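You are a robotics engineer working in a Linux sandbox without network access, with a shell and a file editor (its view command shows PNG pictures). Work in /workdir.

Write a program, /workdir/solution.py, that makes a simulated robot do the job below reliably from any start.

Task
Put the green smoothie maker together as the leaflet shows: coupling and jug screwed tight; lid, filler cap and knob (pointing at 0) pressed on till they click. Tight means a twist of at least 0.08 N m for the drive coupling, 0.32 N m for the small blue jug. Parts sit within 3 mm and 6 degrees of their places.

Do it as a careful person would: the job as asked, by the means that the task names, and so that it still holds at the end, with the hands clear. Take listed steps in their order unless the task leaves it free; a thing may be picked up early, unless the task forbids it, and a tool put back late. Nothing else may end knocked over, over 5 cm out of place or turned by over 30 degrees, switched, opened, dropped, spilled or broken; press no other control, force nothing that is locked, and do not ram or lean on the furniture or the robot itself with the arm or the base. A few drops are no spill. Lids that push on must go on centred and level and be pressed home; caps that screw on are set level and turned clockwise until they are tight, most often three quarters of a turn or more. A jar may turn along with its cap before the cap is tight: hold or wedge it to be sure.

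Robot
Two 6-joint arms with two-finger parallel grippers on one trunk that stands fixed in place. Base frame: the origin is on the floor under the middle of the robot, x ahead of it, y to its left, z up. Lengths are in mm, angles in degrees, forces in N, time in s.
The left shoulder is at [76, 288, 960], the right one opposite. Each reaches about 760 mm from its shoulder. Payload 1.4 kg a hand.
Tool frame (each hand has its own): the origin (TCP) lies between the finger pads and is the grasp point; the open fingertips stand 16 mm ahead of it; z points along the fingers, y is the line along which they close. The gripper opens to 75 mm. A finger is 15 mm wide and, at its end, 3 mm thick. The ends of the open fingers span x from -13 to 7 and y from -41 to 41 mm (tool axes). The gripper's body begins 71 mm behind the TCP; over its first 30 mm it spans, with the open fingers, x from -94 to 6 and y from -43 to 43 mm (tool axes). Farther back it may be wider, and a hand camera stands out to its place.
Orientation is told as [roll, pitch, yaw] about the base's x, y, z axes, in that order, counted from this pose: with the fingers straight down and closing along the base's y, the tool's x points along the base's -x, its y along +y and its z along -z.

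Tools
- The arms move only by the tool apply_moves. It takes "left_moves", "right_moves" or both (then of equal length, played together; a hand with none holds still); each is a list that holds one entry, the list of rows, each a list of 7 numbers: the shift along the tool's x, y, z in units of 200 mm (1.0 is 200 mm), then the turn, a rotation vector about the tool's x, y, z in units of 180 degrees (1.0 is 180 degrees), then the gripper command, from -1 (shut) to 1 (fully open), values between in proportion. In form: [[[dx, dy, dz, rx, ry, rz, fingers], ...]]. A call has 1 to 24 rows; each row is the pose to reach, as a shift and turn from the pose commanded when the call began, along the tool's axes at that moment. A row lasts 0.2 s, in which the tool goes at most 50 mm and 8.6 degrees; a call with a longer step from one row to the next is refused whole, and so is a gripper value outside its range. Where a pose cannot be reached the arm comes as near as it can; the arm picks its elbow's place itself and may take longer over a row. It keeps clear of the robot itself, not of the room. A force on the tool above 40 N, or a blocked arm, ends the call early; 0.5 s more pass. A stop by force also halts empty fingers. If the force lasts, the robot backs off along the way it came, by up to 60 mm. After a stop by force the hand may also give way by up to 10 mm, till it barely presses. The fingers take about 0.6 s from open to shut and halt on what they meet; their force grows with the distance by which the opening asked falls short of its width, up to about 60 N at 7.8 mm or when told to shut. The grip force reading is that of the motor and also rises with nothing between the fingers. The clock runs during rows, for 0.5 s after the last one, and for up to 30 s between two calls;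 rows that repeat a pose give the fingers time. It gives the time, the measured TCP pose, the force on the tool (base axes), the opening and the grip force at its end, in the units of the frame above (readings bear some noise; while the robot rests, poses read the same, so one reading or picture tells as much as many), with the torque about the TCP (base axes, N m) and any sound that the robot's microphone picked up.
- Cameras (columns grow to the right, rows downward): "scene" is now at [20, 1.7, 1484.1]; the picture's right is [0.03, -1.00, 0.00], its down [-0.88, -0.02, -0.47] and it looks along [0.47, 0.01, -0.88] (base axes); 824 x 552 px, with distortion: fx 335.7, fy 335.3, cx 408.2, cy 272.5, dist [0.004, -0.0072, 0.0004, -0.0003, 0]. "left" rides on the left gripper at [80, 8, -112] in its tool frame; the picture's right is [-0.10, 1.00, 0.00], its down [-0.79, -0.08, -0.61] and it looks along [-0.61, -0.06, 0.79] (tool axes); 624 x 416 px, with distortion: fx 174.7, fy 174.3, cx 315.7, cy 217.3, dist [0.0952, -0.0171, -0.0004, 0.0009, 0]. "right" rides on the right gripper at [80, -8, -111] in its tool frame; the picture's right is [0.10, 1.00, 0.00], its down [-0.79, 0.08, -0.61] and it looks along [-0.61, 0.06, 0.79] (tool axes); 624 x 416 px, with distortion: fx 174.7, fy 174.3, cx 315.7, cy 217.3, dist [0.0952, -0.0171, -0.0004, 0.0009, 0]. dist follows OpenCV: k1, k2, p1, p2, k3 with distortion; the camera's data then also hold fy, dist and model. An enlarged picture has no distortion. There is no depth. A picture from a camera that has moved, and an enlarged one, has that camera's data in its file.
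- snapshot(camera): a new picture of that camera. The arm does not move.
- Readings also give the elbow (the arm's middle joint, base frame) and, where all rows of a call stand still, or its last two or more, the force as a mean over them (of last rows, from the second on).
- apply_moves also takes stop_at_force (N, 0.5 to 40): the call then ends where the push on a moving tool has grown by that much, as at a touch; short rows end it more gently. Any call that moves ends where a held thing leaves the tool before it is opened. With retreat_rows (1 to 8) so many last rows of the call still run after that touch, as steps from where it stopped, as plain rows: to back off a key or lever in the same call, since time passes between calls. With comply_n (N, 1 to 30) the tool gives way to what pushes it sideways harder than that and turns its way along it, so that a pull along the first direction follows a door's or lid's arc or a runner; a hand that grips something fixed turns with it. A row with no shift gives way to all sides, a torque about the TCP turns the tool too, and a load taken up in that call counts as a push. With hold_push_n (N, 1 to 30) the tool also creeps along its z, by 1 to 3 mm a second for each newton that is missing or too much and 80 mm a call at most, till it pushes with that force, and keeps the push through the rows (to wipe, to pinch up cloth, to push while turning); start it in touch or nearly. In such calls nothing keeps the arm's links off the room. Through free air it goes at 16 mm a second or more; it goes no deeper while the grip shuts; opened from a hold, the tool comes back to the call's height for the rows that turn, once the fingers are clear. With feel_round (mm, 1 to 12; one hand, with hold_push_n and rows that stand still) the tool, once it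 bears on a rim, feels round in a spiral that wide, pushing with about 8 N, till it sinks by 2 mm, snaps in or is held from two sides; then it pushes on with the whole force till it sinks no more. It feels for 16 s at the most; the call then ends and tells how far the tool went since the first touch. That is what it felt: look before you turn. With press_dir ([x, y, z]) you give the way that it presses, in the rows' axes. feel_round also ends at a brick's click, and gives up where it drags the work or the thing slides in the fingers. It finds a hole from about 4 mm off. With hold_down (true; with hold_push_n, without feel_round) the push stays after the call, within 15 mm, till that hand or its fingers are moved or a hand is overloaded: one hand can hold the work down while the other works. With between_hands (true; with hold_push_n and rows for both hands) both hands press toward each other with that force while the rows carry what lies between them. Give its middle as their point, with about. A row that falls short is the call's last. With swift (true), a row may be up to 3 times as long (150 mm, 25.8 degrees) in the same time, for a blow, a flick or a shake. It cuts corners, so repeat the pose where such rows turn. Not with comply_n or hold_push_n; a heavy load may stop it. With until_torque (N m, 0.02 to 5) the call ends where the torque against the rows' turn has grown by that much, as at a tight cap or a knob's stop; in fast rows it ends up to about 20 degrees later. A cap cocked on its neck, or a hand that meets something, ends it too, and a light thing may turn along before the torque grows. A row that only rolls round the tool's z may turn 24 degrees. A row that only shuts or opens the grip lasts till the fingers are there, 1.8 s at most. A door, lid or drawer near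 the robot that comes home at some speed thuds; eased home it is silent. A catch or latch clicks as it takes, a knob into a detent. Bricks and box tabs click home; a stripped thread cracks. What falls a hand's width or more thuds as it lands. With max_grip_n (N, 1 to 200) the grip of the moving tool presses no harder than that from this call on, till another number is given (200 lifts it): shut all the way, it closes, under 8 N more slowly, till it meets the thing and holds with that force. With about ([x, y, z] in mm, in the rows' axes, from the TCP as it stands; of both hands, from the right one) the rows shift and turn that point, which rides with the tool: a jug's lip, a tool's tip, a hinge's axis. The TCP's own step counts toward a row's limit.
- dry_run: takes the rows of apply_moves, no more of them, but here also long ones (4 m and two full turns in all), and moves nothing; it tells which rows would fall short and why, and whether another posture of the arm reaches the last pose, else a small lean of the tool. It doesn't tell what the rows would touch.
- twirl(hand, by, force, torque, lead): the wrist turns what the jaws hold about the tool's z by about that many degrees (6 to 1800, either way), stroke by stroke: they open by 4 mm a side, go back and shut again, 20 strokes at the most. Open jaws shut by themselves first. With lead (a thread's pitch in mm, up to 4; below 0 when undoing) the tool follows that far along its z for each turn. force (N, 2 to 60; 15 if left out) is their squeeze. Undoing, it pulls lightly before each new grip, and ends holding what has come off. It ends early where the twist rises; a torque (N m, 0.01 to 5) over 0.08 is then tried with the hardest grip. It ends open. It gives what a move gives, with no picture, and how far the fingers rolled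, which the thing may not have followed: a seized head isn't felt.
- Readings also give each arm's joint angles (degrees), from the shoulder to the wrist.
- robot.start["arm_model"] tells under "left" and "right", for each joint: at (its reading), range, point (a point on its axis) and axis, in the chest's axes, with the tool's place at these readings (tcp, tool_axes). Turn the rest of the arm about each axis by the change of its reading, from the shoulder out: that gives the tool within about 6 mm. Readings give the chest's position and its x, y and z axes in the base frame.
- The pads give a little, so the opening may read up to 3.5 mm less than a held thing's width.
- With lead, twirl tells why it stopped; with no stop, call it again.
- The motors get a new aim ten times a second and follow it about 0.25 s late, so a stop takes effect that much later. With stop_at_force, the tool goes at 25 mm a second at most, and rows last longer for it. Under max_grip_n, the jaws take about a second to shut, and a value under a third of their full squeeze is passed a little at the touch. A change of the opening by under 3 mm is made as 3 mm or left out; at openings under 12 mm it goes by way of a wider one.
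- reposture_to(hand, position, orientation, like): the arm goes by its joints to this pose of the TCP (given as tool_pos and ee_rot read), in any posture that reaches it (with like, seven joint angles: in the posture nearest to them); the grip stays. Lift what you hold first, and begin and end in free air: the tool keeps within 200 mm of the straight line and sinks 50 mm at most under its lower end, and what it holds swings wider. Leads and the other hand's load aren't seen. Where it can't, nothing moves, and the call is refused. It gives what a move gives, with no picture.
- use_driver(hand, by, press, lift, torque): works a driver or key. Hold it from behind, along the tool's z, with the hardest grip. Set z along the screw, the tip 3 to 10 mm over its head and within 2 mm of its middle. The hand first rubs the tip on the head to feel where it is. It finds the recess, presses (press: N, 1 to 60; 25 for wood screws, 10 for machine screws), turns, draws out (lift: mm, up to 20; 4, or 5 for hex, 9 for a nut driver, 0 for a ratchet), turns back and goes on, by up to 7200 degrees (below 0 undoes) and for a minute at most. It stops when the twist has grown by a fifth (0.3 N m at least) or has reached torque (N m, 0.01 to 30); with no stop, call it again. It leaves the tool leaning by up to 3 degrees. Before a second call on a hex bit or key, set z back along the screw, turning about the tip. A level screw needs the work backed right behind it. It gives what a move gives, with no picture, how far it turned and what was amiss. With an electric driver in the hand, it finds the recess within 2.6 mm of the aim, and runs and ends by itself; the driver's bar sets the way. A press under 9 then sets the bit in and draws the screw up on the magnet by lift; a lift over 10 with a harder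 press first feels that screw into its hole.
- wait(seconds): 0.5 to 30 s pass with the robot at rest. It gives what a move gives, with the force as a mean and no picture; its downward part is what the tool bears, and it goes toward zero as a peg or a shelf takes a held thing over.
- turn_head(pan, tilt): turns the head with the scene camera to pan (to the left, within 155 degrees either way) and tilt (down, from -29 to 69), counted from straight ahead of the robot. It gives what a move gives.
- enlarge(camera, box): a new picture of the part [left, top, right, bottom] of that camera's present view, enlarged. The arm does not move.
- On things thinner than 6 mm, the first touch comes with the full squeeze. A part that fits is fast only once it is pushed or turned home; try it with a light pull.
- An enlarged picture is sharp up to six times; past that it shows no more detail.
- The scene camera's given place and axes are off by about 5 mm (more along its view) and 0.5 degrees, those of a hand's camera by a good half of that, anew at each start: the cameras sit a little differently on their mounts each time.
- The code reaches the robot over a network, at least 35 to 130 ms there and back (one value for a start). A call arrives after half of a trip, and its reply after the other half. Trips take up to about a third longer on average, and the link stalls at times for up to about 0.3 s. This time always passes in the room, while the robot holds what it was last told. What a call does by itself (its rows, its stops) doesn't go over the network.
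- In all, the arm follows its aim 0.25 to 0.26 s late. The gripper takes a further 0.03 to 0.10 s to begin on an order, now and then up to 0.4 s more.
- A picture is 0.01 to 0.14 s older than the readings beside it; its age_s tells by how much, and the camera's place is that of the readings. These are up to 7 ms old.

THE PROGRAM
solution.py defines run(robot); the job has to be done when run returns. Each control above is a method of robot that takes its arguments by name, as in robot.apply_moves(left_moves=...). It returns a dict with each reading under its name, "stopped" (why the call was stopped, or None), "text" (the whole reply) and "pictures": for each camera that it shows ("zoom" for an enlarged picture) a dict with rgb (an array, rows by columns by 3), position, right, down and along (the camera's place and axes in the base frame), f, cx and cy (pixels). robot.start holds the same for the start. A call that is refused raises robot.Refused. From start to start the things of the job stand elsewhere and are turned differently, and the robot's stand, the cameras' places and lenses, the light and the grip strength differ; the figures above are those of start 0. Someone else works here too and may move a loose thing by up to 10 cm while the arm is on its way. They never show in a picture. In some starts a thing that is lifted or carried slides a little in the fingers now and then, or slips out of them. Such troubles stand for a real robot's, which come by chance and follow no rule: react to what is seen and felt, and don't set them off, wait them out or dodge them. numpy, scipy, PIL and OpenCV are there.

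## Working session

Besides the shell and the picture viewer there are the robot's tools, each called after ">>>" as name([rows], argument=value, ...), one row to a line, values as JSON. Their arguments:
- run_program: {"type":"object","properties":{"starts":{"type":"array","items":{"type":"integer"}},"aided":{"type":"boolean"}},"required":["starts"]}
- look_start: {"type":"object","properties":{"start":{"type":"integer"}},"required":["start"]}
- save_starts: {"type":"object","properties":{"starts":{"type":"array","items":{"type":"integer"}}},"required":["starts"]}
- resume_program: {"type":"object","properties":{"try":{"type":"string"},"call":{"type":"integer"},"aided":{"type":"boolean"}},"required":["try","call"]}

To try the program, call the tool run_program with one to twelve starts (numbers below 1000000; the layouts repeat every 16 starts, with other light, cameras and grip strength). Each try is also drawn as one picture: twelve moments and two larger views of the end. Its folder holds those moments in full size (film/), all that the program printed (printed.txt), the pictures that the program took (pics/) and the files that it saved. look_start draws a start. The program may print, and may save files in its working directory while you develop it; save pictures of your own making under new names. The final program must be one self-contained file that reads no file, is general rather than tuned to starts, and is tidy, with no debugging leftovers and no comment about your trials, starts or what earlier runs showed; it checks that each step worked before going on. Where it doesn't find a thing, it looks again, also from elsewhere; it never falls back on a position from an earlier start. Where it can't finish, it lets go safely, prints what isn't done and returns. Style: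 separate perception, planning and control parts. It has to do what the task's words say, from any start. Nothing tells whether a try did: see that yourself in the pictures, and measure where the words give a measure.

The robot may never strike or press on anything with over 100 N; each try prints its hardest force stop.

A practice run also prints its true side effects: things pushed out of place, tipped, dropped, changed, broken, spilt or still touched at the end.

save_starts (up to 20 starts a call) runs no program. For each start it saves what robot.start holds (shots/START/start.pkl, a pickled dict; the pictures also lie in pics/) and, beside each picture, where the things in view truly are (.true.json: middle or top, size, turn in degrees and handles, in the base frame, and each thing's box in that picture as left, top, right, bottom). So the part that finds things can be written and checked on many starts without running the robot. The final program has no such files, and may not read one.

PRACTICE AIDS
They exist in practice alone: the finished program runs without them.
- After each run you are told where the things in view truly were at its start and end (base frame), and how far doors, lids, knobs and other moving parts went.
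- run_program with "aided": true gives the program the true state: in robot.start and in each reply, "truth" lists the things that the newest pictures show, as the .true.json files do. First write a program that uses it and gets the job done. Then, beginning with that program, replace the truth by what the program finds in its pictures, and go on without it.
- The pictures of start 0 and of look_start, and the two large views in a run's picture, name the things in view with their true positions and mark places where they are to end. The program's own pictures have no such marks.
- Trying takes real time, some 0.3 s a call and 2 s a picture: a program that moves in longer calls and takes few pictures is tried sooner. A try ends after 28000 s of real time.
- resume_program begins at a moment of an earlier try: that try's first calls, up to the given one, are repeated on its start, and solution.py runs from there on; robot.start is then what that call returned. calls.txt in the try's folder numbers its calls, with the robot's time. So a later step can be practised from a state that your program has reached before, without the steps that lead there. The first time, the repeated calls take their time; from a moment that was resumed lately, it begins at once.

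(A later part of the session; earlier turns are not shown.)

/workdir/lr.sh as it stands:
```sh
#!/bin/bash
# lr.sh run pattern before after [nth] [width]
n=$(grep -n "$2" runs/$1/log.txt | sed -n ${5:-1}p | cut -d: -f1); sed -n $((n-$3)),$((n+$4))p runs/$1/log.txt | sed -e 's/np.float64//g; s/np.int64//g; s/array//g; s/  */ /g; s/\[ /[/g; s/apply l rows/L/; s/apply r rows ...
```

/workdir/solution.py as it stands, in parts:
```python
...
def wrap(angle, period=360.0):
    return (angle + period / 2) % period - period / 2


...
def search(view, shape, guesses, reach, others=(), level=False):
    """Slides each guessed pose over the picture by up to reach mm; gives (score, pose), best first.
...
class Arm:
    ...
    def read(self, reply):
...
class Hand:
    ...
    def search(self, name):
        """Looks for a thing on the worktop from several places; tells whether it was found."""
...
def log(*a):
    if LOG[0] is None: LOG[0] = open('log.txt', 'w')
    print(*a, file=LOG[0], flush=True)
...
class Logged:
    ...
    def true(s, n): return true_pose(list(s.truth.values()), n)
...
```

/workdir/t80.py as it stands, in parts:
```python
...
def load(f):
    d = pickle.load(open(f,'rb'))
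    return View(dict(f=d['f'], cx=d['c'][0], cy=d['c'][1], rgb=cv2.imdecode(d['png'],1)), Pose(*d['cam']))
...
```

>>> run_program(starts=[232,233,234,235,236,237,238,241,242,243,244,245], aided=true)

```text
start 232: the program ran to its end; ended at 769 s after 651 calls; force stops 0; side effects: none; picture: runs/056_start232/film.png
truly, at the start (base frame, mm): green motor base middle [542.0, 43.0, 792.0], turned -83.0 degrees; jug foot middle [578.0, 350.0, 760.0], turned -70.0 degrees; sealing ring middle [578.0, 230.0, 754.0], turned -90.0 degrees; speed knob middle [489.0, 318.0, 753.0], turned 73.0 degrees; drive coupling middle [483.0, 230.0, 750.0], turned -90.0 degrees; small blue jug middle [612.0, -314.0, 819.0], turned 82.0 degrees; small black lid middle [542.0, -168.0, 759.0], turned -98.0 degrees; yellow filler cap middle [494.0, -326.0, 758.0], turned -98.0 degrees; baking tray middle [538.0, 290.0, 746.0], turned -90.0 degrees; baking tray middle [575.0, -252.0, 746.0], turned -98.0 degrees
truly, at the end (base frame, mm): green motor base middle [479.0, -8.0, 792.0], turned -87.0 degrees; jug foot middle [514.0, -6.0, 848.0], turned -87.0 degrees; sealing ring middle [515.0, -6.0, 854.0], turned -112.0 degrees; speed knob middle [420.0, -11.0, 783.0], turned -85.0 degrees; drive coupling middle [514.0, -6.0, 838.0], turned -95.0 degrees; small blue jug middle [534.0, 4.0, 931.0], turned -154.0 degrees; small black lid middle [514.0, -6.0, 1011.0], turned -83.0 degrees; yellow filler cap middle [514.0, -6.0, 1032.0], turned -63.0 degrees; baking tray middle [538.0, 290.0, 746.0], turned -90.0 degrees
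The smoothie maker is put together.

start 233: the program ran to its end; ended at 774 s after 685 calls; force stops 0; side effects: none; picture: runs/056_start233/film.png
truly, at the start (base frame, mm): green motor base middle [582.0, -69.0, 792.0], turned 95.0 degrees; jug foot middle [598.0, 254.0, 760.0], turned -40.0 degrees; sealing ring middle [552.0, 120.0, 754.0], turned -96.0 degrees; speed knob middle [455.0, 320.0, 753.0], turned -125.0 degrees; drive coupling middle [457.0, 130.0, 750.0], turned -96.0 degrees; small blue jug middle [617.0, -389.0, 819.0], turned 104.0 degrees; small black lid middle [497.0, -280.0, 759.0], turned -76.0 degrees; yellow filler cap middle [512.0, -444.0, 758.0], turned -76.0 degrees; baking tray middle [559.0, -345.0, 746.0], turned -76.0 degrees; baking tray middle [518.0, 184.0, 746.0], turned -96.0 degrees
truly, at the end (base frame, mm): green motor base middle [434.0, -82.0, 792.0], turned 108.0 degrees; jug foot middle [400.0, -92.0, 848.0], turned -72.0 degrees; sealing ring middle [400.0, -92.0, 854.0], turned -138.0 degrees; speed knob middle [489.0, -64.0, 783.0], turned 108.0 degrees; drive coupling middle [400.0, -93.0, 838.0], turned -121.0 degrees; small blue jug middle [419.0, -83.0, 931.0], turned -154.0 degrees; small black lid middle [400.0, -92.0, 1011.0], turned -65.0 degrees; yellow filler cap middle [400.0, -92.0, 1032.0], turned -26.0 degrees; baking tray middle [559.0, -345.0, 746.0], turned -76.0 degrees
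The smoothie maker is put together.

start 234: the program ran to its end; ended at 741 s after 632 calls; force stops 0; side effects: none; picture: runs/056_start234/film.png
truly, at the start (base frame, mm): green motor base middle [505.0, -4.0, 792.0], turned -85.0 degrees; jug foot middle [559.0, 310.0, 760.0], turned -172.0 degrees; sealing ring middle [528.0, 180.0, 754.0], turned -90.0 degrees; speed knob middle [421.0, 314.0, 753.0], turned -131.0 degrees; drive coupling middle [433.0, 180.0, 750.0], turned -90.0 degrees; small blue jug middle [568.0, -336.0, 819.0], turned 93.0 degrees; small black lid middle [472.0, -205.0, 759.0], turned -87.0 degrees; yellow filler cap middle [454.0, -369.0, 758.0], turned -87.0 degrees; baking tray middle [488.0, 240.0, 746.0], turned -90.0 degrees; baking tray middle [520.0, -281.0, 746.0], turned -87.0 degrees
truly, at the end (base frame, mm): green motor base middle [431.0, -2.0, 792.0], turned -88.0 degrees; jug foot middle [466.0, -2.0, 848.0], turned 91.0 degrees; sealing ring middle [467.0, -1.0, 854.0], turned -115.0 degrees; speed knob middle [373.0, -4.0, 783.0], turned -88.0 degrees; drive coupling middle [467.0, 0.0, 838.0], turned -93.0 degrees; small blue jug middle [481.0, 14.0, 931.0], turned -134.0 degrees; small black lid middle [466.0, -2.0, 1011.0], turned -63.0 degrees; yellow filler cap middle [466.0, -2.0, 1033.0], turned -42.0 degrees; baking tray middle [489.0, 240.0, 746.0], turned -90.0 degrees; baking tray middle [520.0, -281.0, 746.0], turned -87.0 degrees
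The smoothie maker is put together.

start 235: the program ran to its end; ended at 859 s after 794 calls; force stops 0; side effects: none; picture: runs/056_start235/film.png
truly, at the start (base frame, mm): green motor base middle [492.0, -121.0, 792.0], turned -82.0 degrees; jug foot middle [568.0, 185.0, 760.0], turned 5.0 degrees; sealing ring middle [560.0, 82.0, 754.0], turned -88.0 degrees; speed knob middle [431.0, 264.0, 753.0], turned 93.0 degrees; drive coupling middle [465.0, 79.0, 750.0], turned -88.0 degrees; small blue jug middle [552.0, -441.0, 819.0], turned 83.0 degrees; small black lid middle [478.0, -297.0, 759.0], turned -97.0 degrees; yellow filler cap middle [434.0, -456.0, 758.0], turned -97.0 degrees; baking tray middle [514.0, -380.0, 746.0], turned -97.0 degrees; baking tray middle [518.0, 141.0, 746.0], turned -88.0 degrees
truly, at the end (base frame, mm): green motor base middle [481.0, -86.0, 792.0], turned -86.0 degrees; jug foot middle [517.0, -83.0, 848.0], turned -86.0 degrees; sealing ring middle [517.0, -83.0, 854.0], turned -124.0 degrees; speed knob middle [423.0, -90.0, 783.0], turned -88.0 degrees; drive coupling middle [516.0, -83.0, 838.0], turned -105.0 degrees; small blue jug middle [531.0, -67.0, 931.0], turned -131.0 degrees; small black lid middle [517.0, -83.0, 1011.0], turned -61.0 degrees; yellow filler cap middle [517.0, -83.0, 1032.0], turned -47.0 degrees; baking tray middle [514.0, -380.0, 746.0], turned -97.0 degrees
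The smoothie maker is put together.

start 236: the program ran to its end; ended at 830 s after 705 calls; force stops 0; side effects: none; picture: runs/056_start236/film.png
truly, at the start (base frame, mm): green motor base middle [524.0, 15.0, 792.0], turned -92.0 degrees; jug foot middle [542.0, 353.0, 760.0], turned -120.0 degrees; sealing ring middle [525.0, 216.0, 754.0], turned -83.0 degrees; speed knob middle [421.0, 276.0, 753.0], turned 172.0 degrees; drive coupling middle [431.0, 204.0, 750.0], turned -83.0 degrees; small blue jug middle [561.0, -284.0, 819.0], turned 98.0 degrees; small black lid middle [453.0, -163.0, 759.0], turned -82.0 degrees; yellow filler cap middle [451.0, -328.0, 758.0], turned -82.0 degrees; baking tray middle [478.0, 270.0, 746.0], turned -83.0 degrees; baking tray middle [509.0, -234.0, 746.0], turned -82.0 degrees
truly, at the end (base frame, mm): green motor base middle [424.0, 1.0, 792.0], turned -102.0 degrees; jug foot middle [459.0, -6.0, 848.0], turned -102.0 degrees; sealing ring middle [459.0, -6.0, 854.0], turned -117.0 degrees; speed knob middle [366.0, 12.0, 783.0], turned -100.0 degrees; small blue jug middle [477.0, 6.0, 931.0], turned -146.0 degrees; small black lid middle [459.0, -6.0, 1011.0], turned -68.0 degrees; yellow filler cap middle [459.0, -6.0, 1032.0], turned -42.0 degrees; baking tray middle [478.0, 270.0, 746.0], turned -83.0 degrees; baking tray middle [509.0, -234.0, 746.0], turned -82.0 degrees
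knob: the base is not where it was
The smoothie maker is put together.

start 237: the program ran to its end; ended at 870 s after 744 calls; force stops 0; side effects: none; picture: runs/056_start237/film.png
truly, at the start (base frame, mm): green motor base middle [584.0, 47.0, 792.0], turned -86.0 degrees; jug foot middle [568.0, 349.0, 760.0], turned -73.0 degrees; sealing ring middle [562.0, 229.0, 754.0], turned -93.0 degrees; speed knob middle [432.0, 347.0, 753.0], turned 133.0 degrees; drive coupling middle [467.0, 234.0, 750.0], turned -93.0 degrees; small blue jug middle [609.0, -277.0, 819.0], turned 86.0 degrees; small black lid middle [528.0, -137.0, 759.0], turned -94.0 degrees; yellow filler cap middle [493.0, -298.0, 758.0], turned -94.0 degrees; baking tray middle [525.0, 291.0, 746.0], turned -93.0 degrees; baking tray middle [568.0, -217.0, 746.0], turned -94.0 degrees
truly, at the end (base frame, mm): green motor base middle [478.0, 7.0, 792.0], turned -90.0 degrees; jug foot middle [513.0, 6.0, 848.0], turned -91.0 degrees; sealing ring middle [513.0, 7.0, 854.0], turned -107.0 degrees; speed knob middle [420.0, 7.0, 783.0], turned -91.0 degrees; small blue jug middle [533.0, 15.0, 931.0], turned -154.0 degrees; small black lid middle [513.0, 6.0, 1011.0], turned -79.0 degrees; yellow filler cap middle [513.0, 6.0, 1032.0], turned -59.0 degrees; baking tray middle [525.0, 291.0, 746.0], turned -93.0 degrees
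The smoothie maker is put together.

start 238: the program ran to its end; ended at 942 s after 805 calls; force stops 0; side effects: none; picture: runs/056_start238/film.png
truly, at the start (base frame, mm): green motor base middle [514.0, 22.0, 792.0], turned -86.0 degrees; jug foot middle [422.0, 321.0, 760.0], turned 85.0 degrees; sealing ring middle [513.0, 228.0, 754.0], turned -86.0 degrees; speed knob middle [637.0, 252.0, 749.0], turned 167.0 degrees; drive coupling middle [418.0, 222.0, 750.0], turned -86.0 degrees; small blue jug middle [553.0, -298.0, 819.0], turned 105.0 degrees; small black lid middle [431.0, -191.0, 759.0], turned -75.0 degrees; yellow filler cap middle [449.0, -355.0, 758.0], turned -75.0 degrees; baking tray middle [495.0, -255.0, 746.0], turned -75.0 degrees; baking tray middle [469.0, 286.0, 746.0], turned -86.0 degrees
truly, at the end (base frame, mm): green motor base middle [419.0, -4.0, 792.0], turned -89.0 degrees; jug foot middle [455.0, -4.0, 848.0], turned 92.0 degrees; sealing ring middle [454.0, -5.0, 854.0], turned -114.0 degrees; speed knob middle [361.0, -5.0, 783.0], turned -89.0 degrees; drive coupling middle [455.0, -3.0, 838.0], turned -116.0 degrees; small blue jug middle [466.0, 14.0, 931.0], turned -120.0 degrees; small black lid middle [455.0, -4.0, 1011.0], turned -54.0 degrees; yellow filler cap middle [455.0, -4.0, 1032.0], turned -30.0 degrees; baking tray middle [469.0, 285.0, 746.0], turned -86.0 degrees; baking tray middle [495.0, -255.0, 746.0], turned -75.0 degrees
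The smoothie maker is put together.

start 241: the program ran to its end; ended at 773 s after 664 calls; force stops 0; side effects: none; picture: runs/056_start241/film.png
truly, at the start (base frame, mm): green motor base middle [609.0, -7.0, 792.0], turned -86.0 degrees; jug foot middle [592.0, 282.0, 760.0], turned 75.0 degrees; sealing ring middle [575.0, 179.0, 754.0], turned -87.0 degrees; speed knob middle [454.0, 260.0, 753.0], turned -32.0 degrees; drive coupling middle [480.0, 173.0, 750.0], turned -87.0 degrees; small blue jug middle [614.0, -336.0, 819.0], turned 96.0 degrees; small black lid middle [510.0, -213.0, 759.0], turned -84.0 degrees; yellow filler cap middle [503.0, -378.0, 758.0], turned -84.0 degrees; baking tray middle [563.0, -285.0, 746.0], turned -84.0 degrees
truly, at the end (base frame, mm): green motor base middle [477.0, 3.0, 792.0], turned -82.0 degrees; jug foot middle [513.0, 9.0, 848.0], turned 98.0 degrees; sealing ring middle [513.0, 10.0, 854.0], turned -124.0 degrees; speed knob middle [420.0, -5.0, 783.0], turned -81.0 degrees; drive coupling middle [513.0, 8.0, 838.0], turned -97.0 degrees; small blue jug middle [522.0, 29.0, 931.0], turned -115.0 degrees; small black lid middle [513.0, 9.0, 1011.0], turned -59.0 degrees; yellow filler cap middle [513.0, 9.0, 1032.0], turned -39.0 degrees; baking tray middle [531.0, 236.0, 746.0], turned -87.0 degrees; baking tray middle [563.0, -285.0, 746.0], turned -84.0 degrees
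knob: the base is not where it was
The smoothie maker is put together.

start 242: the program ran to its end; ended at 927 s after 851 calls; force stops 0; side effects: none; picture: runs/056_start242/film.png
truly, at the start (base frame, mm): green motor base middle [458.0, 6.0, 792.0], turned 139.0 degrees; jug foot middle [295.0, 265.0, 760.0], turned 131.0 degrees; sealing ring middle [351.0, 162.0, 754.0], turned -42.0 degrees; speed knob middle [210.0, 117.0, 753.0], turned -124.0 degrees; drive coupling middle [287.0, 92.0, 750.0], turned -42.0 degrees; small blue jug middle [703.0, -198.0, 819.0], turned 136.0 degrees; small black lid middle [544.0, -168.0, 759.0], turned -44.0 degrees; yellow filler cap middle [643.0, -300.0, 758.0], turned -44.0 degrees; baking tray middle [280.0, 173.0, 746.0], turned -42.0 degrees; leaflet middle [554.0, 343.0, 873.0], turned -60.0 degrees
truly, at the end (base frame, mm): green motor base middle [458.0, 6.0, 792.0], turned 139.0 degrees; jug foot middle [436.0, -22.0, 848.0], turned 138.0 degrees; sealing ring middle [435.0, -22.0, 854.0], turned -115.0 degrees; speed knob middle [497.0, 50.0, 783.0], turned 140.0 degrees; drive coupling middle [435.0, -20.0, 838.0], turned -23.0 degrees; small blue jug middle [435.0, 0.0, 931.0], turned -88.0 degrees; small black lid middle [436.0, -22.0, 1011.0], turned -25.0 degrees; yellow filler cap middle [436.0, -22.0, 1032.0], turned -10.0 degrees; baking tray middle [280.0, 173.0, 746.0], turned -42.0 degrees; leaflet middle [554.0, 343.0, 873.0], turned -60.0 degrees
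knob: the knob is not where it was
The smoothie maker is put together.

start 243: the program ran to its end; ended at 829 s after 726 calls; force stops 0; side effects: none; picture: runs/056_start243/film.png
truly, at the start (base frame, mm): green motor base middle [411.0, -28.0, 792.0], turned 132.0 degrees; jug foot middle [279.0, 299.0, 760.0], turned 128.0 degrees; sealing ring middle [355.0, 177.0, 754.0], turned -43.0 degrees; speed knob middle [220.0, 129.0, 753.0], turned -93.0 degrees; drive coupling middle [290.0, 108.0, 750.0], turned -43.0 degrees; small blue jug middle [730.0, -171.0, 819.0], turned 140.0 degrees; small black lid middle [569.0, -155.0, 759.0], turned -40.0 degrees; yellow filler cap middle [679.0, -278.0, 758.0], turned -40.0 degrees; baking tray middle [284.0, 190.0, 746.0], turned -43.0 degrees; leaflet middle [562.0, 325.0, 873.0], turned -47.0 degrees
truly, at the end (base frame, mm): green motor base middle [412.0, -28.0, 792.0], turned 128.0 degrees; jug foot middle [383.0, -50.0, 848.0], turned 128.0 degrees; sealing ring middle [382.0, -50.0, 854.0], turned -123.0 degrees; speed knob middle [458.0, 8.0, 783.0], turned 131.0 degrees; drive coupling middle [384.0, -50.0, 838.0], turned -42.0 degrees; small blue jug middle [377.0, -29.0, 931.0], turned -75.0 degrees; small black lid middle [383.0, -50.0, 1011.0], turned -20.0 degrees; yellow filler cap middle [383.0, -50.0, 1032.0], turned -5.0 degrees; baking tray middle [284.0, 190.0, 746.0], turned -43.0 degrees; leaflet middle [562.0, 325.0, 873.0], turned -47.0 degrees
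The smoothie maker is put together.

start 244: the program ran to its end; ended at 1029 s after 947 calls; force stops 0; side effects: none; picture: runs/056_start244/film.png
truly, at the start (base frame, mm): green motor base middle [499.0, -116.0, 792.0], turned -96.0 degrees; jug foot middle [518.0, 157.0, 760.0], turned 171.0 degrees; sealing ring middle [546.0, 71.0, 754.0], turned -88.0 degrees; speed knob middle [444.0, 247.0, 753.0], turned -107.0 degrees; drive coupling middle [451.0, 67.0, 750.0], turned -88.0 degrees; small blue jug middle [601.0, -466.0, 819.0], turned 95.0 degrees; small black lid middle [499.0, -340.0, 759.0], turned -85.0 degrees; yellow filler cap middle [489.0, -505.0, 758.0], turned -85.0 degrees; baking tray middle [551.0, -414.0, 746.0], turned -85.0 degrees; baking tray middle [504.0, 129.0, 746.0], turned -88.0 degrees
truly, at the end (base frame, mm): green motor base middle [485.0, -91.0, 792.0], turned -95.0 degrees; jug foot middle [520.0, -95.0, 848.0], turned 84.0 degrees; sealing ring middle [521.0, -94.0, 854.0], turned -126.0 degrees; speed knob middle [427.0, -85.0, 783.0], turned -95.0 degrees; drive coupling middle [520.0, -94.0, 838.0], turned -96.0 degrees; small blue jug middle [535.0, -79.0, 931.0], turned -132.0 degrees; small black lid middle [520.0, -95.0, 1011.0], turned -55.0 degrees; yellow filler cap middle [520.0, -95.0, 1032.0], turned -35.0 degrees; baking tray middle [551.0, -414.0, 746.0], turned -85.0 degrees
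knob: the knob does not go in
The smoothie maker is put together.

start 245: the program ran to its end; ended at 1002 s after 884 calls; force stops 0; side effects: none; picture: runs/056_start245/film.png
truly, at the start (base frame, mm): green motor base middle [481.0, -99.0, 792.0], turned -88.0 degrees; jug foot middle [617.0, 226.0, 760.0], turned 60.0 degrees; sealing ring middle [578.0, 80.0, 754.0], turned -90.0 degrees; speed knob middle [512.0, 155.0, 753.0], turned 109.0 degrees; drive coupling middle [483.0, 80.0, 750.0], turned -90.0 degrees; small blue jug middle [564.0, -461.0, 819.0], turned 92.0 degrees; small black lid middle [470.0, -330.0, 759.0], turned -88.0 degrees; yellow filler cap middle [450.0, -494.0, 758.0], turned -88.0 degrees; baking tray middle [517.0, -406.0, 746.0], turned -88.0 degrees
truly, at the end (base frame, mm): green motor base middle [479.0, -93.0, 792.0], turned -95.0 degrees; jug foot middle [514.0, -96.0, 848.0], turned 85.0 degrees; sealing ring middle [513.0, -96.0, 854.0], turned -119.0 degrees; speed knob middle [421.0, -88.0, 783.0], turned -94.0 degrees; small blue jug middle [530.0, -82.0, 931.0], turned -141.0 degrees; small black lid middle [514.0, -96.0, 1011.0], turned -43.0 degrees; yellow filler cap middle [514.0, -96.0, 1032.0], turned -42.0 degrees; baking tray middle [517.0, -406.0, 746.0], turned -88.0 degrees
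cap: the cap is not where it was
The smoothie maker is put together.
```

```bash
cd /workdir; ./lr.sh 056_start236 "TROUBLE knob" 8 0 1 170; echo; ./lr.sh 056_start241 "TROUBLE knob" 8 0 1 170; echo;  ./lr.sh 056_start242 "TROUBLE knob" 6 0 1 170; echo; ./lr.sh 056_start245 "TROUBLE cap" 6 0 1 170; echo; grep -c "^gauge knob\|^gauge" runs/056_start*/log.txt | tr '\n' ' '; grep -n "^gauge" runs/056_start244/log.txt | head -34 | cut -c1-190
```

```text
 #55 t79.2 R 12 p[451.1 -37.5 923.5] F[-1.3 -1.4 -0.7] w75.2/0 
look base [487.1 19.9 740.7] yaw 175.9 tilt 0.6 q 0.98 moved [21.7 17.2 0.7] true base [498.5 29.1 740. ] yaw 177.0 tilt 0
cal [0.4 1.6 0. 0.2 -2.3 -1.2 -0.4 -0.3 -0.1 -0.4] [466.2 4.6 740. ] yaw 174.7 tilt 0.0 [1.5 1.6 10.6]
cal [0.1 0.5 0.8 0.4 -1.6 -1.9 0. -0. -0. 0.3] [465.4 2.7 740. ] yaw 175.0 tilt 0.0 [0.7 0.7]
 #57 t84.8 R 23 p[421.9 10.8 922.6] F[1.4 -0.1 -0.1] w75.2/0 
look base [465.6 1.8 738.9] yaw 174.3 tilt 0.5 q 0.17 moved [0.2 -0.9 -1.1] true base [519.5 44.8 740. ] yaw 178.0 tilt 0
 #59 t89.5 R 15 p[460.7 2.9 928. ] F[1.2 1.1 0.6] w75.2/0 
look base [467.4 -4.1 736.3] yaw 174.5 tilt 4.5 q 0.33 moved [2. -6.8 -3.7] true base [519.5 44.8 740. ] yaw 178.0 tilt 0
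TROUBLE knob the base is not where it was

cal [-0.2 0.5 -0.1 -3.5 2.7 -1.9 -0. -0. -0. 0.1] [649.5 -3.8 740. ] yaw -174.7 tilt 0.0 [0.9 0.8]
 #23 t25.8 L 11 p[588.9 -14.2 911.7] F[0.8 -0.6 -0.7] w75.0/0 
look base [650.4 -4.8 740.6] yaw -174.5 tilt 0.5 q 0.90 moved [0.8 -1. 0.6] true base [644.4 -4.5 740. ] yaw -176.0 tilt 0
cal [-0.1 0.8 -0.2 -3.6 2.5 -1.7 -0.1 -0.1 -0. 0.5] [649.4 -4.3 740. ] yaw -175.0 tilt 0.0 [1. 0.9 0.6]
 #25 t31.0 L 21 p[625.2 60.4 902.5] F[0.4 0. 0. ] w75.0/0 
look base [647. -3.3 737.8] yaw -173.5 tilt 0.2 q 0.19 moved [-2.4 1. -2.2] true base [605.2 -57.7 740. ] yaw -173.0 tilt 0
 #27 t34.9 L 11 p[648.9 0.6 908. ] F[3.8 -1.3 -0.4] w75.0/0 
look base [647.7 -3.1 742.6] yaw -176.4 tilt 0.6 q 0.18 moved [-1.7 1.2 2.6] true base [605.2 -57.7 740. ] yaw -173.0 tilt 0
TROUBLE knob the base is not where it was

plan stop knob [248. 186. 744.] 2.7626804958800824 ((0), (-20), 0) -75
plan stop knob [272. 174. 744.] 2.7643337700711657 ((0), (-20), 0) -70
 #55 t76.8 L 18 p[216.6 114. 810.2] F[0. 0.6 0.7] w44.0/0 
look knob [205.3 103.6 744.5] yaw 55.0 tilt 0.3 q 0.20 moved [-4.1 -9.9 0.5] true knob [243. 191. 744.] yaw 58.0 tilt 0
 #57 t78.3 L 3 p[216.5 114. 810.2] F[-0.2 -0.9 0.7] w44.0/0 
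look knob [208.3 102.3 749.7] yaw 63.5 tilt 4.9 q 0.30 moved [-1.1 -11.2 5.7] true knob [243. 191. 744.] yaw 58.0 tilt 0
TROUBLE knob the knob is not where it was

find cap [446. -492.] [447.8 -494.8 743.2] yaw 0.2 tilt 0.2 q 0.98 true cap [450. -494. 744.] yaw -88.0 tilt 0
plan cap 1.1689815480446777 ((-25), (35), 0) 1.8675081122826214
 #827 t936.3 R 20 p[432.7 -492.8 817.5] F[0.1 -0.1 0.7] w62.3/0 
look cap [480.4 -486.2 765.8] yaw 0.2 tilt 0.1 q 0.44 moved [32.6 8.5 21.8] true cap [536. -494. 744.] yaw -92.0 tilt 0
 #829 t937.9 R 3 p[432.6 -492.8 817.4] F[0. -0.1 0.7] w62.3/0 
look cap [481.3 -486. 769.1] yaw 0.2 tilt 3.3 q 0.55 moved [33.5 8.8 25.1] true cap [536. -494. 744.] yaw -92.0 tilt 0
TROUBLE cap the cap is not where it was

runs/056_start232/log.txt:16 runs/056_start233/log.txt:16 runs/056_start234/log.txt:16 runs/056_start235/log.txt:22 runs/056_start236/log.txt:17 runs/056_start237/log.txt:17 runs/056_start238/log.txt:25 runs/056_start241/log.txt:15 runs/056_start242/log.txt:24 runs/056_start243/log.txt:20 runs/056_start244/log.txt:31 runs/056_start245/log.txt:21 91:gauge knob est [-0.3  1.7 17.2] yaw 0.3 tilt 0.2 | true [-1.6  2.9 17.5] .] yaw 88.0 tilt 1
112:gauge knob est [-0.7 -0.1  8.1] yaw 0.3 tilt 0.6 | true [-1.6  0.9  8.5] .] yaw 88.0 tilt 1
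124:gauge knob est [-0.6 -0.   8.2] yaw 0.6 tilt 0.7 | true [-1.6  0.9  8.5] .] yaw 89.0 tilt 1
134:gauge knob est [ 0.6 -0.4  7.6] yaw -0.0 tilt 0.5 | true [-0.6  0.9  7.5] .] yaw 88.0 tilt 1
148:gauge knob est [-1.1  0.5  8.2] yaw -0.3 tilt 0.3 | true [-1.6  1.9  8.5] .] yaw 88.0 tilt 1
158:gauge knob est [ 0.5 -0.8  7. ] yaw 1.0 tilt 0.8 | true [-0.6 -0.1  7.5] .] yaw 89.0 tilt 0
173:gauge knob est [-0.6  1.2  8.2] yaw -0.3 tilt 0.5 | true [-1.6  1.9  8.5] .] yaw 88.0 tilt 1
198:gauge knob est [-0.  -1.4  7.3] yaw -0.9 tilt 1.1 | true [-0.6 -0.1  7.5] .] yaw 87.0 tilt 0
229:gauge knob est [ 1.2 -1.   7.4] yaw 1.0 tilt 1.2 | true [ 0.4 -0.1  7.5] .] yaw 89.0 tilt 0
253:gauge knob est [-0.3  0.2  8.2] yaw 0.0 tilt 0.7 | true [-1.6  1.9  8.5] .] yaw 88.0 tilt 1
279:gauge knob est [-0.3 -0.8  7.9] yaw -0.8 tilt 1.2 | true [-1.6  0.9  8.5] .] yaw 88.0 tilt 0
303:gauge knob est [0.2 1.2 8.2] yaw 1.2 tilt 0.8 | true [-0.6  1.9  8.5] .] yaw 89.0 tilt 0
319:gauge knob est [-1.3  0.1  8.2] yaw 0.1 tilt 0.9 | true [-2.6  1.9  8.5] .] yaw 89.0 tilt 1
333:gauge knob est [ 0.7 -0.8  7.3] yaw -0.3 tilt 1.2 | true [-0.6 -0.1  7.5] .] yaw 88.0 tilt 1
404:gauge knob est [-0.9  0.1 16.8] yaw 0.3 tilt 0.2 | true [-1.6  0.9 16.5] .] yaw 86.0 tilt 1
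424:gauge knob est [ 0.1 -0.5  7.5] yaw -0.5 tilt 0.3 | true [-0.6 -0.1  7.5] .] yaw 87.0 tilt 1
433:gauge knob est [ 0.2 -0.6  5.5] yaw 0.5 tilt 0.6 | true [-0.6 -0.1  5.5] .] yaw 88.0 tilt 1
439:gauge knob est [ 0.5 -0.9  1. ] yaw 0.6 tilt 0.7 | true [-0.6 -0.1  0.5] .] yaw 88.0 tilt 1
473:gauge coupling est [-1.1  0.8 18.4] yaw -0.4 tilt 0.2 | true [-1.5 -0.1 17.8] ] yaw -94.0 tilt 0
493:gauge coupling est [ 0.3 -0.3  1.9] yaw -0.2 tilt 0.3 | true [-0.5 -0.1  1.8] ] yaw -94.0 tilt 0
923:gauge foot est [ 1.7 -1.8 28.6] yaw -0.0 tilt 0.9 | true [ 1.5 -1.1 26.8] .] yaw 86.0 tilt 1
947:gauge foot est [-0.1 -0.9  7.9] yaw -0.4 tilt 1.3 | true [-0.5 -1.1  5.8] .] yaw 86.0 tilt 1
999:gauge ring est [-1.6 -0.  29.1] yaw -0.2 tilt 0.9 | true [ 0.   0.  29.6]  yaw -123.0 tilt 9
1009:gauge ring est [-0.4  1.2  6.8] yaw -0.1 tilt 1.0 | true [0.  1.  5.6] yaw -123.0 tilt 10
1013:gauge ring est [-0.8 -2.2 10.5] yaw -0.6 tilt 1.5 | true [ 1.  -2.  10.6]  yaw -124.0 tilt 9
1047:gauge jug est [-1.8 -0.9 13.8] yaw -0.0 tilt 0.3 | true [-2.5 -2.2 13. ] ] yaw -40.0 tilt 1
1076:gauge jug est [-0.4  0.2  5.8] yaw -0.1 tilt 1.1 | true [ 0.5 -1.2  5. ] ] yaw -40.0 tilt 1
1255:gauge lid est [-2.1  0.3 17.5] yaw -13.4 tilt 0.5 | true [-1.3  0.7 17.5] ] yaw -55.0 tilt 0
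1264:gauge lid est [-1.1 -0.1  6.3] yaw -24.5 tilt 1.0 | true [-0.3  0.7  6.5] ] yaw -55.0 tilt 1
1301:gauge cap est [-1.2  1.5 10.6] yaw 0.2 tilt 1.0 | true [-1.   1.  10.5] ] yaw -35.0 tilt 1
1311:gauge cap est [-0.3 -0.1  2.9] yaw -0.1 tilt 1.8 | true [1.  0.  1.5] ] yaw -35.0 tilt 2
```

```bash
cd /workdir; grep -il "crack" runs/0[45]*/log.txt | head; grep -h -o "heard[^|]*" runs/056*/log.txt | sort | uniq -c | sort -rn | head
```

```text
     35 heard: snap
      1 heard: snap 
```

View /workdir/runs/056_start238/film.png

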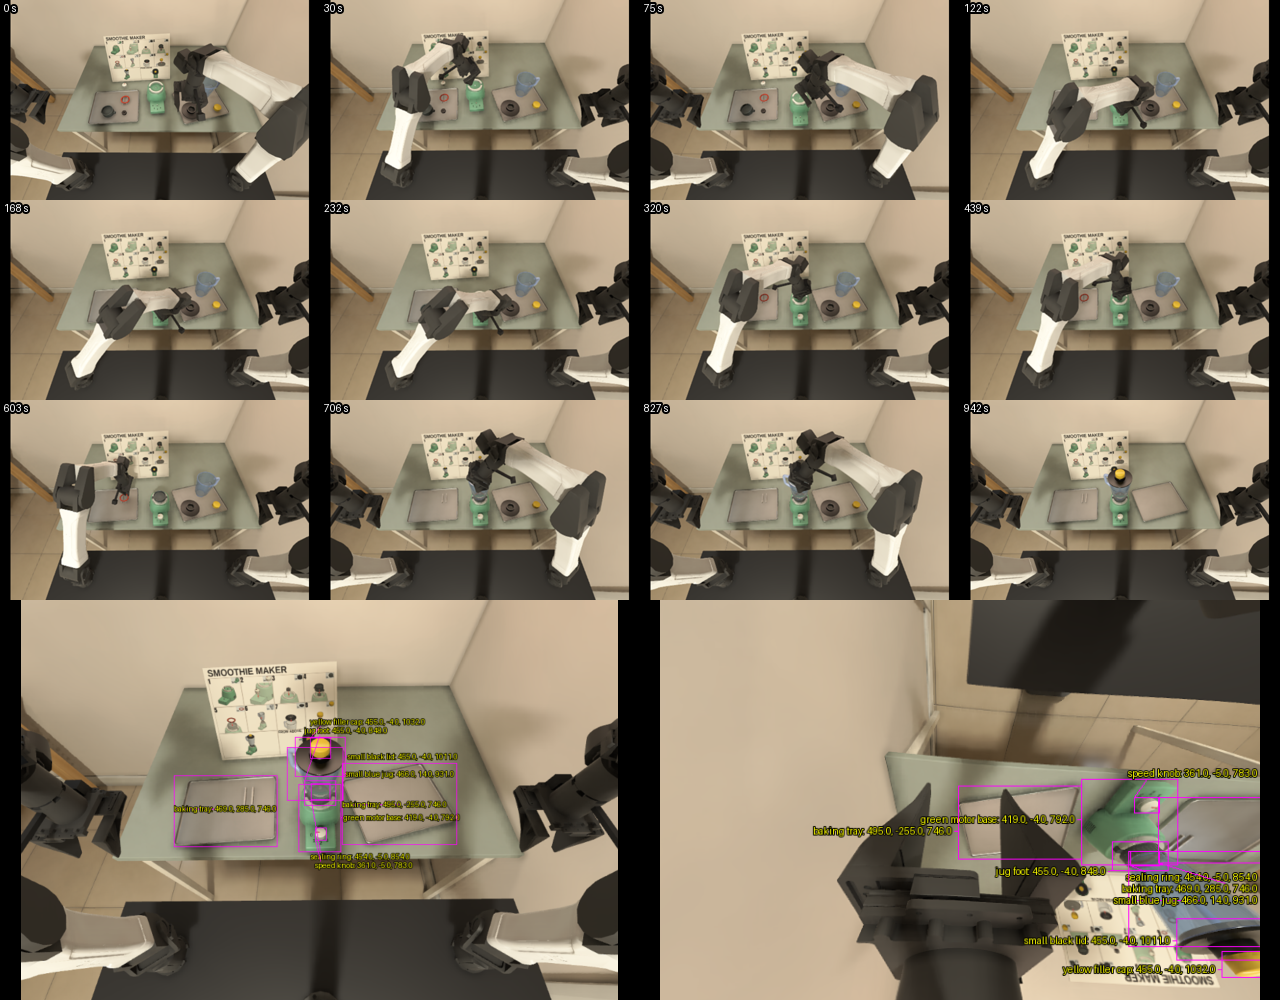

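```bash
cd /workdir; ls shots/0/pics start0/pics; python3 -c "
import json
j=json.load(open('shots/0/pics/000_scene.true.json'))
print(json.dumps(j)[:2500])"; cat > t85.py <<'EOF'
import glob,re,numpy as np
from solution import wrap
for d in sorted(glob.glob('runs/05[036]_start*')+glob.glob('runs/044_start*')):
    L=open(d+'/log.txt').read().split('\n')
    a=[i for i,l in enumerate(L) if l=='DONE ring']; b=[i for i,l in enumerate(L) if l=='DONE jug']
    if not b: continue
    ys=[];T=[]
    for l in L[a[0]:b[0]]:
        if l.startswith('turn'):
            m=re.search(r'T (\S+) .*yaw (\S+) tilt \S+ base (\S+)',l)
            if m: ys.append(float(m[2])-float(m[3])); T.append(float(m[1]))
    y=np.degrees(np.unwrap(np.radians(ys))); T=np.array(T)
    k=np.flatnonzero(T>0.33)
    print(d[5:],'start %.0f end %.0f total %.0f'%(wrap(y[0]),wrap(y[-1]),y[-1]-y[0]),'first>0.33 at %.0f'%(y[k[0]]-y[0]) if len(k) else '')
EOF
python3 t85.py
```

```text
shots/0/pics:
000_left.json
000_left.png
000_left.true.json
000_right.json
000_right.png
000_right.true.json
000_scene.json
000_scene.png
000_scene.true.json

start0/pics:
000_left.json
000_left.png
000_right.json
000_right.png
000_scene.json
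000_scene.png
{"time_s": 0.0, "things": [{"name": "green motor base", "centre": [425.0, -21.0, 792.0], "size": [128.0, 199.0, 104.0], "yaw": -56.0, "tilt": 0, "foot_top_z": [740.0, 844.0], "box": [387, 221, 459, 308]}, {"name": "jug foot", "centre": [306.0, 281.0, 760.0], "size": [90.0, 70.0, 32.0], "yaw": 83.0, "tilt": 0, "foot_top_z": [744.0, 776.0], "box": [273, 299, 312, 325]}, {"name": "sealing ring", "centre": [352.0, 182.0, 754.0], "size": [59.0, 59.0, 4.0], "yaw": -45.0, "tilt": 0, "foot_top_z": [752.0, 756.0], "box": [324, 281, 349, 304]}, {"name": "speed knob", "centre": [183.0, 162.0, 753.0], "size": [32.0, 32.0, 18.0], "yaw": -115.0, "tilt": 0, "foot_top_z": [744.0, 762.0], "box": [328, 355, 343, 362]}, {"name": "drive coupling", "centre": [285.0, 115.0, 750.0], "size": [30.0, 30.0, 12.0], "yaw": -45.0, "tilt": 0, "foot_top_z": [744.0, 756.0], "box": [355, 313, 369, 327]}, {"name": "small blue jug", "centre": [730.0, -208.0, 819.0], "size": [154.0, 111.0, 150.0], "yaw": 144.0, "tilt": 0, "foot_top_z": [744.0, 894.0]}, {"name": "small black lid", "centre": [569.0, -201.0, 759.0], "size": [116.0, 116.0, 30.0], "yaw": -36.0, "tilt": 0, "foot_top_z": [744.0, 774.0], "box": [494, 207, 511, 236]}, {"name": "yellow filler cap", "centre": [685.0, -318.0, 758.0], "size": [44.0, 44.0, 28.0], "yaw": -36.0, "tilt": 0, "foot_top_z": [744.0, 772.0]}, {"name": "baking tray", "centre": [282.0, 197.0, 746.0], "size": [300.0, 240.0, 12.0], "yaw": -45.0, "tilt": 0, "foot_top_z": [740.0, 752.0], "box": [244, 252, 407, 362]}]}
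044_start208 start 174 end -94 total -268 first>0.33 at -250
044_start209 start 127 end -141 total -268 first>0.33 at -248
044_start210 start -46 end 45 total -269 first>0.33 at -251
044_start211 start -18 end 74 total -268 first>0.33 at -220
044_start212 start 136 end -133 total -269 first>0.33 at -253
044_start213 start 131 end -136 total -267 first>0.33 at -248
044_start214 start 118 end -149 total -267 first>0.33 at -247
044_start216 start 110 end -157 total -267 first>0.33 at -245
044_start217 start -86 end 4 total -270 first>0.33 at -253
044_start218 start 125 end -144 total -269 first>0.33 at -255
044_start219 start 121 end -148 total -269 first>0.33 at -244
050_start220 start 150 end -121 total -271 first>0.33 at -252
050_start223 start 146 end -124 total -270 first>0.33 at -80
050_start225 start 68 end 162 total -266 first>0.33 at -241
050_start229 start 132 end -139 total -271 first>0.33 at -248
053_start223 start 115 end -155 total -270 first>0.33 at -248
053_start224 start 156 end -113 total -269 first>0.33 at -249
053_start229 start 83 end 174 total -269 first>0.33 at -255
053_start239 start 113 end -156 total -269 first>0.33 at -255
053_start240 start 129 end -141 total -270 first>0.33 at -257
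053_start256 start 155 end -114 total -269 first>0.33 at -258
056_start232 start 111 end -158 total -269 first>0.33 at -258
056_start233 start -85 end 7 total -268 first>0.33 at -252
056_start234 start 128 end -137 total -265 first>0.33 at -248
056_start235 start 132 end -136 total -268 first>0.33 at -256
056_start236 start 134 end -135 total -269 first>0.33 at -254
056_start237 start 111 end -155 total -266 first>0.33 at -248
056_start238 start 147 end -123 total -270 first>0.33 at -259
056_start241 start 142 end -124 total -266 first>0.33 at -254
056_start242 start -48 end 41 total -271 first>0.33 at -248
056_start243 start -25 end 66 total -269 first>0.33 at -249
056_start244 start 140 end -129 total -269 first>0.33 at -248
056_start245 start 133 end -137 total -270 first>0.33 at -256
```

View /workdir/start0/pics/000_scene.png

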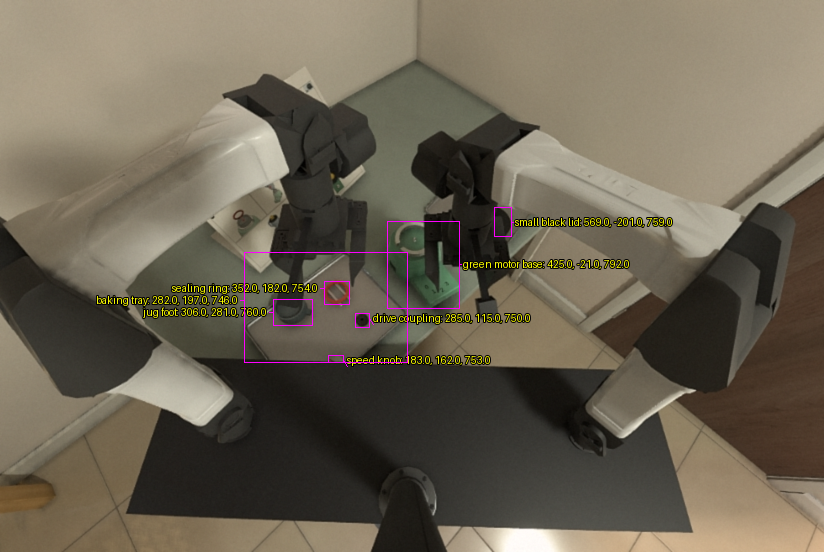

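```bash
cd /workdir; cat > t86.py <<'EOF'
import glob,re,numpy as np
from solution import wrap
for d in sorted(glob.glob('runs/05[036]_start*')+glob.glob('runs/044_start*')):
    L=open(d+'/log.txt').read().split('\n')
    a=[i for i,l in enumerate(L) if l=='DONE ring']; b=[i for i,l in enumerate(L) if l=='DONE jug']
    if not b: continue
    out=[]; be=None
    for l in L[a[0]:b[0]]:
        m=re.match(r'(look|held) (base|jug) \[.*?\] yaw (\S+) tilt \S+ q (\S+) .*true \w+ \[.*?\] yaw (\S+)',l)
        if m and m[2]=='base': be=wrap(float(m[3])-float(m[5]))
        elif m and be is not None: out.append('%s%.0f'%('h' if m[1]=='held' else '',wrap(float(m[3])-float(m[5]))-be))
        elif l.startswith('examine'): out.append('|E|')
        elif l.startswith('reach') : out.append('/')
    print(d[5:],' '.join(out))
EOF
python3 t86.py; ls start0/pics; cat exp_from.py | head -40
```

```text
044_start208 / / h-0 h-1 -1 |E| -0 / -0 1 / 0 122 122 / 124 -1 -2 / -2 -4 |E|
044_start209 / h1 h1 h0 0 |E| 0 / 1 0 / 0 -0 / -0 0 / 1 0 / 1 1 |E|
044_start210 / h0 h-0 1 |E| 1 / 0 -128 -128 / -123 -1 -1 / -1 -0 / -0 -1 |E|
044_start211 / / h-2 h-1 -1 |E| -2 / -1 1 / 0 -0 -0 / 1 -0 / 0 -1 / -2 -1 |E|
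044_start212 / h1 h2 1 |E| 2 / 2 0 0 / 0 -0 / -1 0 / 0 0 / 1 -1 |E|
044_start213 / h1 h0 0 |E| 1 / 1 -110 -109 / -108 -0 -0 -0 / -1 0 / 0 0 |E|
044_start214 / h1 h0 0 |E| -0 / -2 1 / -1 -1 / -1 0 / 0 -0 |E| -1 |E|
044_start216 / h2 h2 2 |E| 2 2 / 2 1 1 / 0 0 0 / 1 2 2 / 1 1 1 / 1 3 |E| 0 |E|
044_start217 / h0 h0 0 |E| 1 / 1 -1 / -1 -0 / -0 0 / 1 0 |E|
044_start218 / h1 h1 0 |E| 0 / 1 0 -0 / -1 -0 -0 / -0 0 1 / 0 0 0 / 1 1 |E|
044_start219 / h1 h1 h1 1 |E| 1 / 2 0 / -0 1 / 0 0 / 0 1 |E| 0 |E|
050_start220 / h-0 h0 0 |E| -1 / 2 -1 / -1 -0 / -0 -0 / 0 0 |E|
050_start223 / / h0 h-0 -0 |E| -0 / -0 1 / 1 0 / 0 -1 / -1 -0 |E|
050_start225 / h2 h1 1 |E| 1 / -0 0 / -1 0 / 0 1 / 1 -2 |E|
050_start229 / h0 h0 -0 |E| 0 / 2 0 / -0 -0 / -1 -1 / -0 0 / 0 0 |E|
053_start223 / / h-0 h0 0 |E| 0 / 0 1 / 2 -1 / -0 -1 / -1 -1 |E|
053_start224 / / h-1 h-0 h-0 -1 |E| -0 -1 / 0 1 / 1 -0 / -0 -1 -1 / -1 -3 |E| -2 |E|
053_start229 / h1 h1 1 |E| 2 / 2 0 / -1 -1 / -1 0 0 / 0 1 |E|
053_start239 / / h0 h0 h0 0 |E| 1 / 1 1 / 1 -0 / -0 -0 / -0 -1 |E| -2 |E|
053_start240 / / h-0 h-1 -3 |E| -3 -3 / -2 -1 / 0 -4 / -4 -4 / -4 0 |E| -2 |E|
053_start256 / / h-1 h-1 h-1 h-1 -0 |E| -0 / -0 1 / 1 -0 / 0 -1 / -1 -8 |E|
056_start232 / h2 h1 1 |E| 1 1 / 2 2 2 / 1 -0 -0 / 0 0 / 1 1 / 1 1 |E| 0 |E|
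056_start233 / h1 h1 1 |E| 1 / 1 -1 -1 / -1 1 / 0 0 / 1 -4 |E| -5 |E|
056_start234 / h1 h1 0 |E| -0 / 0 -0 / -1 -0 / -0 0 0 / -0 0 / 1 1 |E|
056_start235 / h1 h1 1 |E| 1 |E| 2 2 / 2 0 / -0 -0 / -0 1 / 1 0 |E|
056_start236 / h1 h1 1 |E| -0 / 1 0 / -0 0 / -1 1 / 0 1 / 1 0 |E|
056_start237 / h2 h2 h2 3 |E| 2 3 / -0 1 0 / 0 0 / 0 2 2 / 2 2 2 / 2 1 |E|
056_start238 / h2 h1 1 |E| 2 / 2 0 / 1 -0 / -1 0 / 0 1 / 1 -0 |E| -1 |E|
056_start241 / h1 h2 2 |E| 3 / 2 0 / 1 -0 / -1 0 / 0 -3 |E| -1 |E|
056_start242 / / h-0 h-0 -0 |E| -0 / -0 1 / 1 -0 / -0 -1 / -1 -0 / -1 -0 |E|
056_start243 / / h0 h-0 -1 |E| -1 / -1 1 / 1 0 / 1 -0 / -1 -1 |E|
056_start244 / h0 h1 1 |E| 2 / 2 -0 / -1 -1 / -1 0 / 0 1 |E|
056_start245 / h1 h1 h0 0 |E| 2 / 1 0 / -1 -1 / -1 -0 / 0 -0 -0 / -0 -0 |E|
000_left.json
000_left.png
000_right.json
000_right.png
000_scene.json
000_scene.png

def job_from_truth(robot):
    """Dev: builds the job's state from the truth at a resumed moment."""
    robot.start = dict(robot.wait(seconds=0.5)); robot.start['pictures'] = {h: robot.snapshot(camera=h)['pictures'][h] for h in ('left', 'right')}
    job = Job(robot); sc = job.scene
    for h in job.hands: h.arm.move(h.arm.pose.raised(30)); h.arm.move(Pose([230, 430 * h.arm.side, 1000], tool_axes(0, 0)))
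    job.head.glance()
    sc.discover('base', robot.true('base'), [])
    for n in ('knob', 'coupling', 'foot', 'ring', 'jug', 'lid', 'cap'):
        t = robot.true(n)
        if SEATS[n].host in sc.mounted and (t is None and n == 'coupling' or t is not None and t.gap(sc.seat(n))[0] < 15):
            sc.mount(n, 0 if t is None else t.yaw - sc.seat(n).yaw)
    sc.fastened |= {'knob', 'coupling'} & set(sc.mounted)
    log('mounted', sc.mounted)
    return job
```

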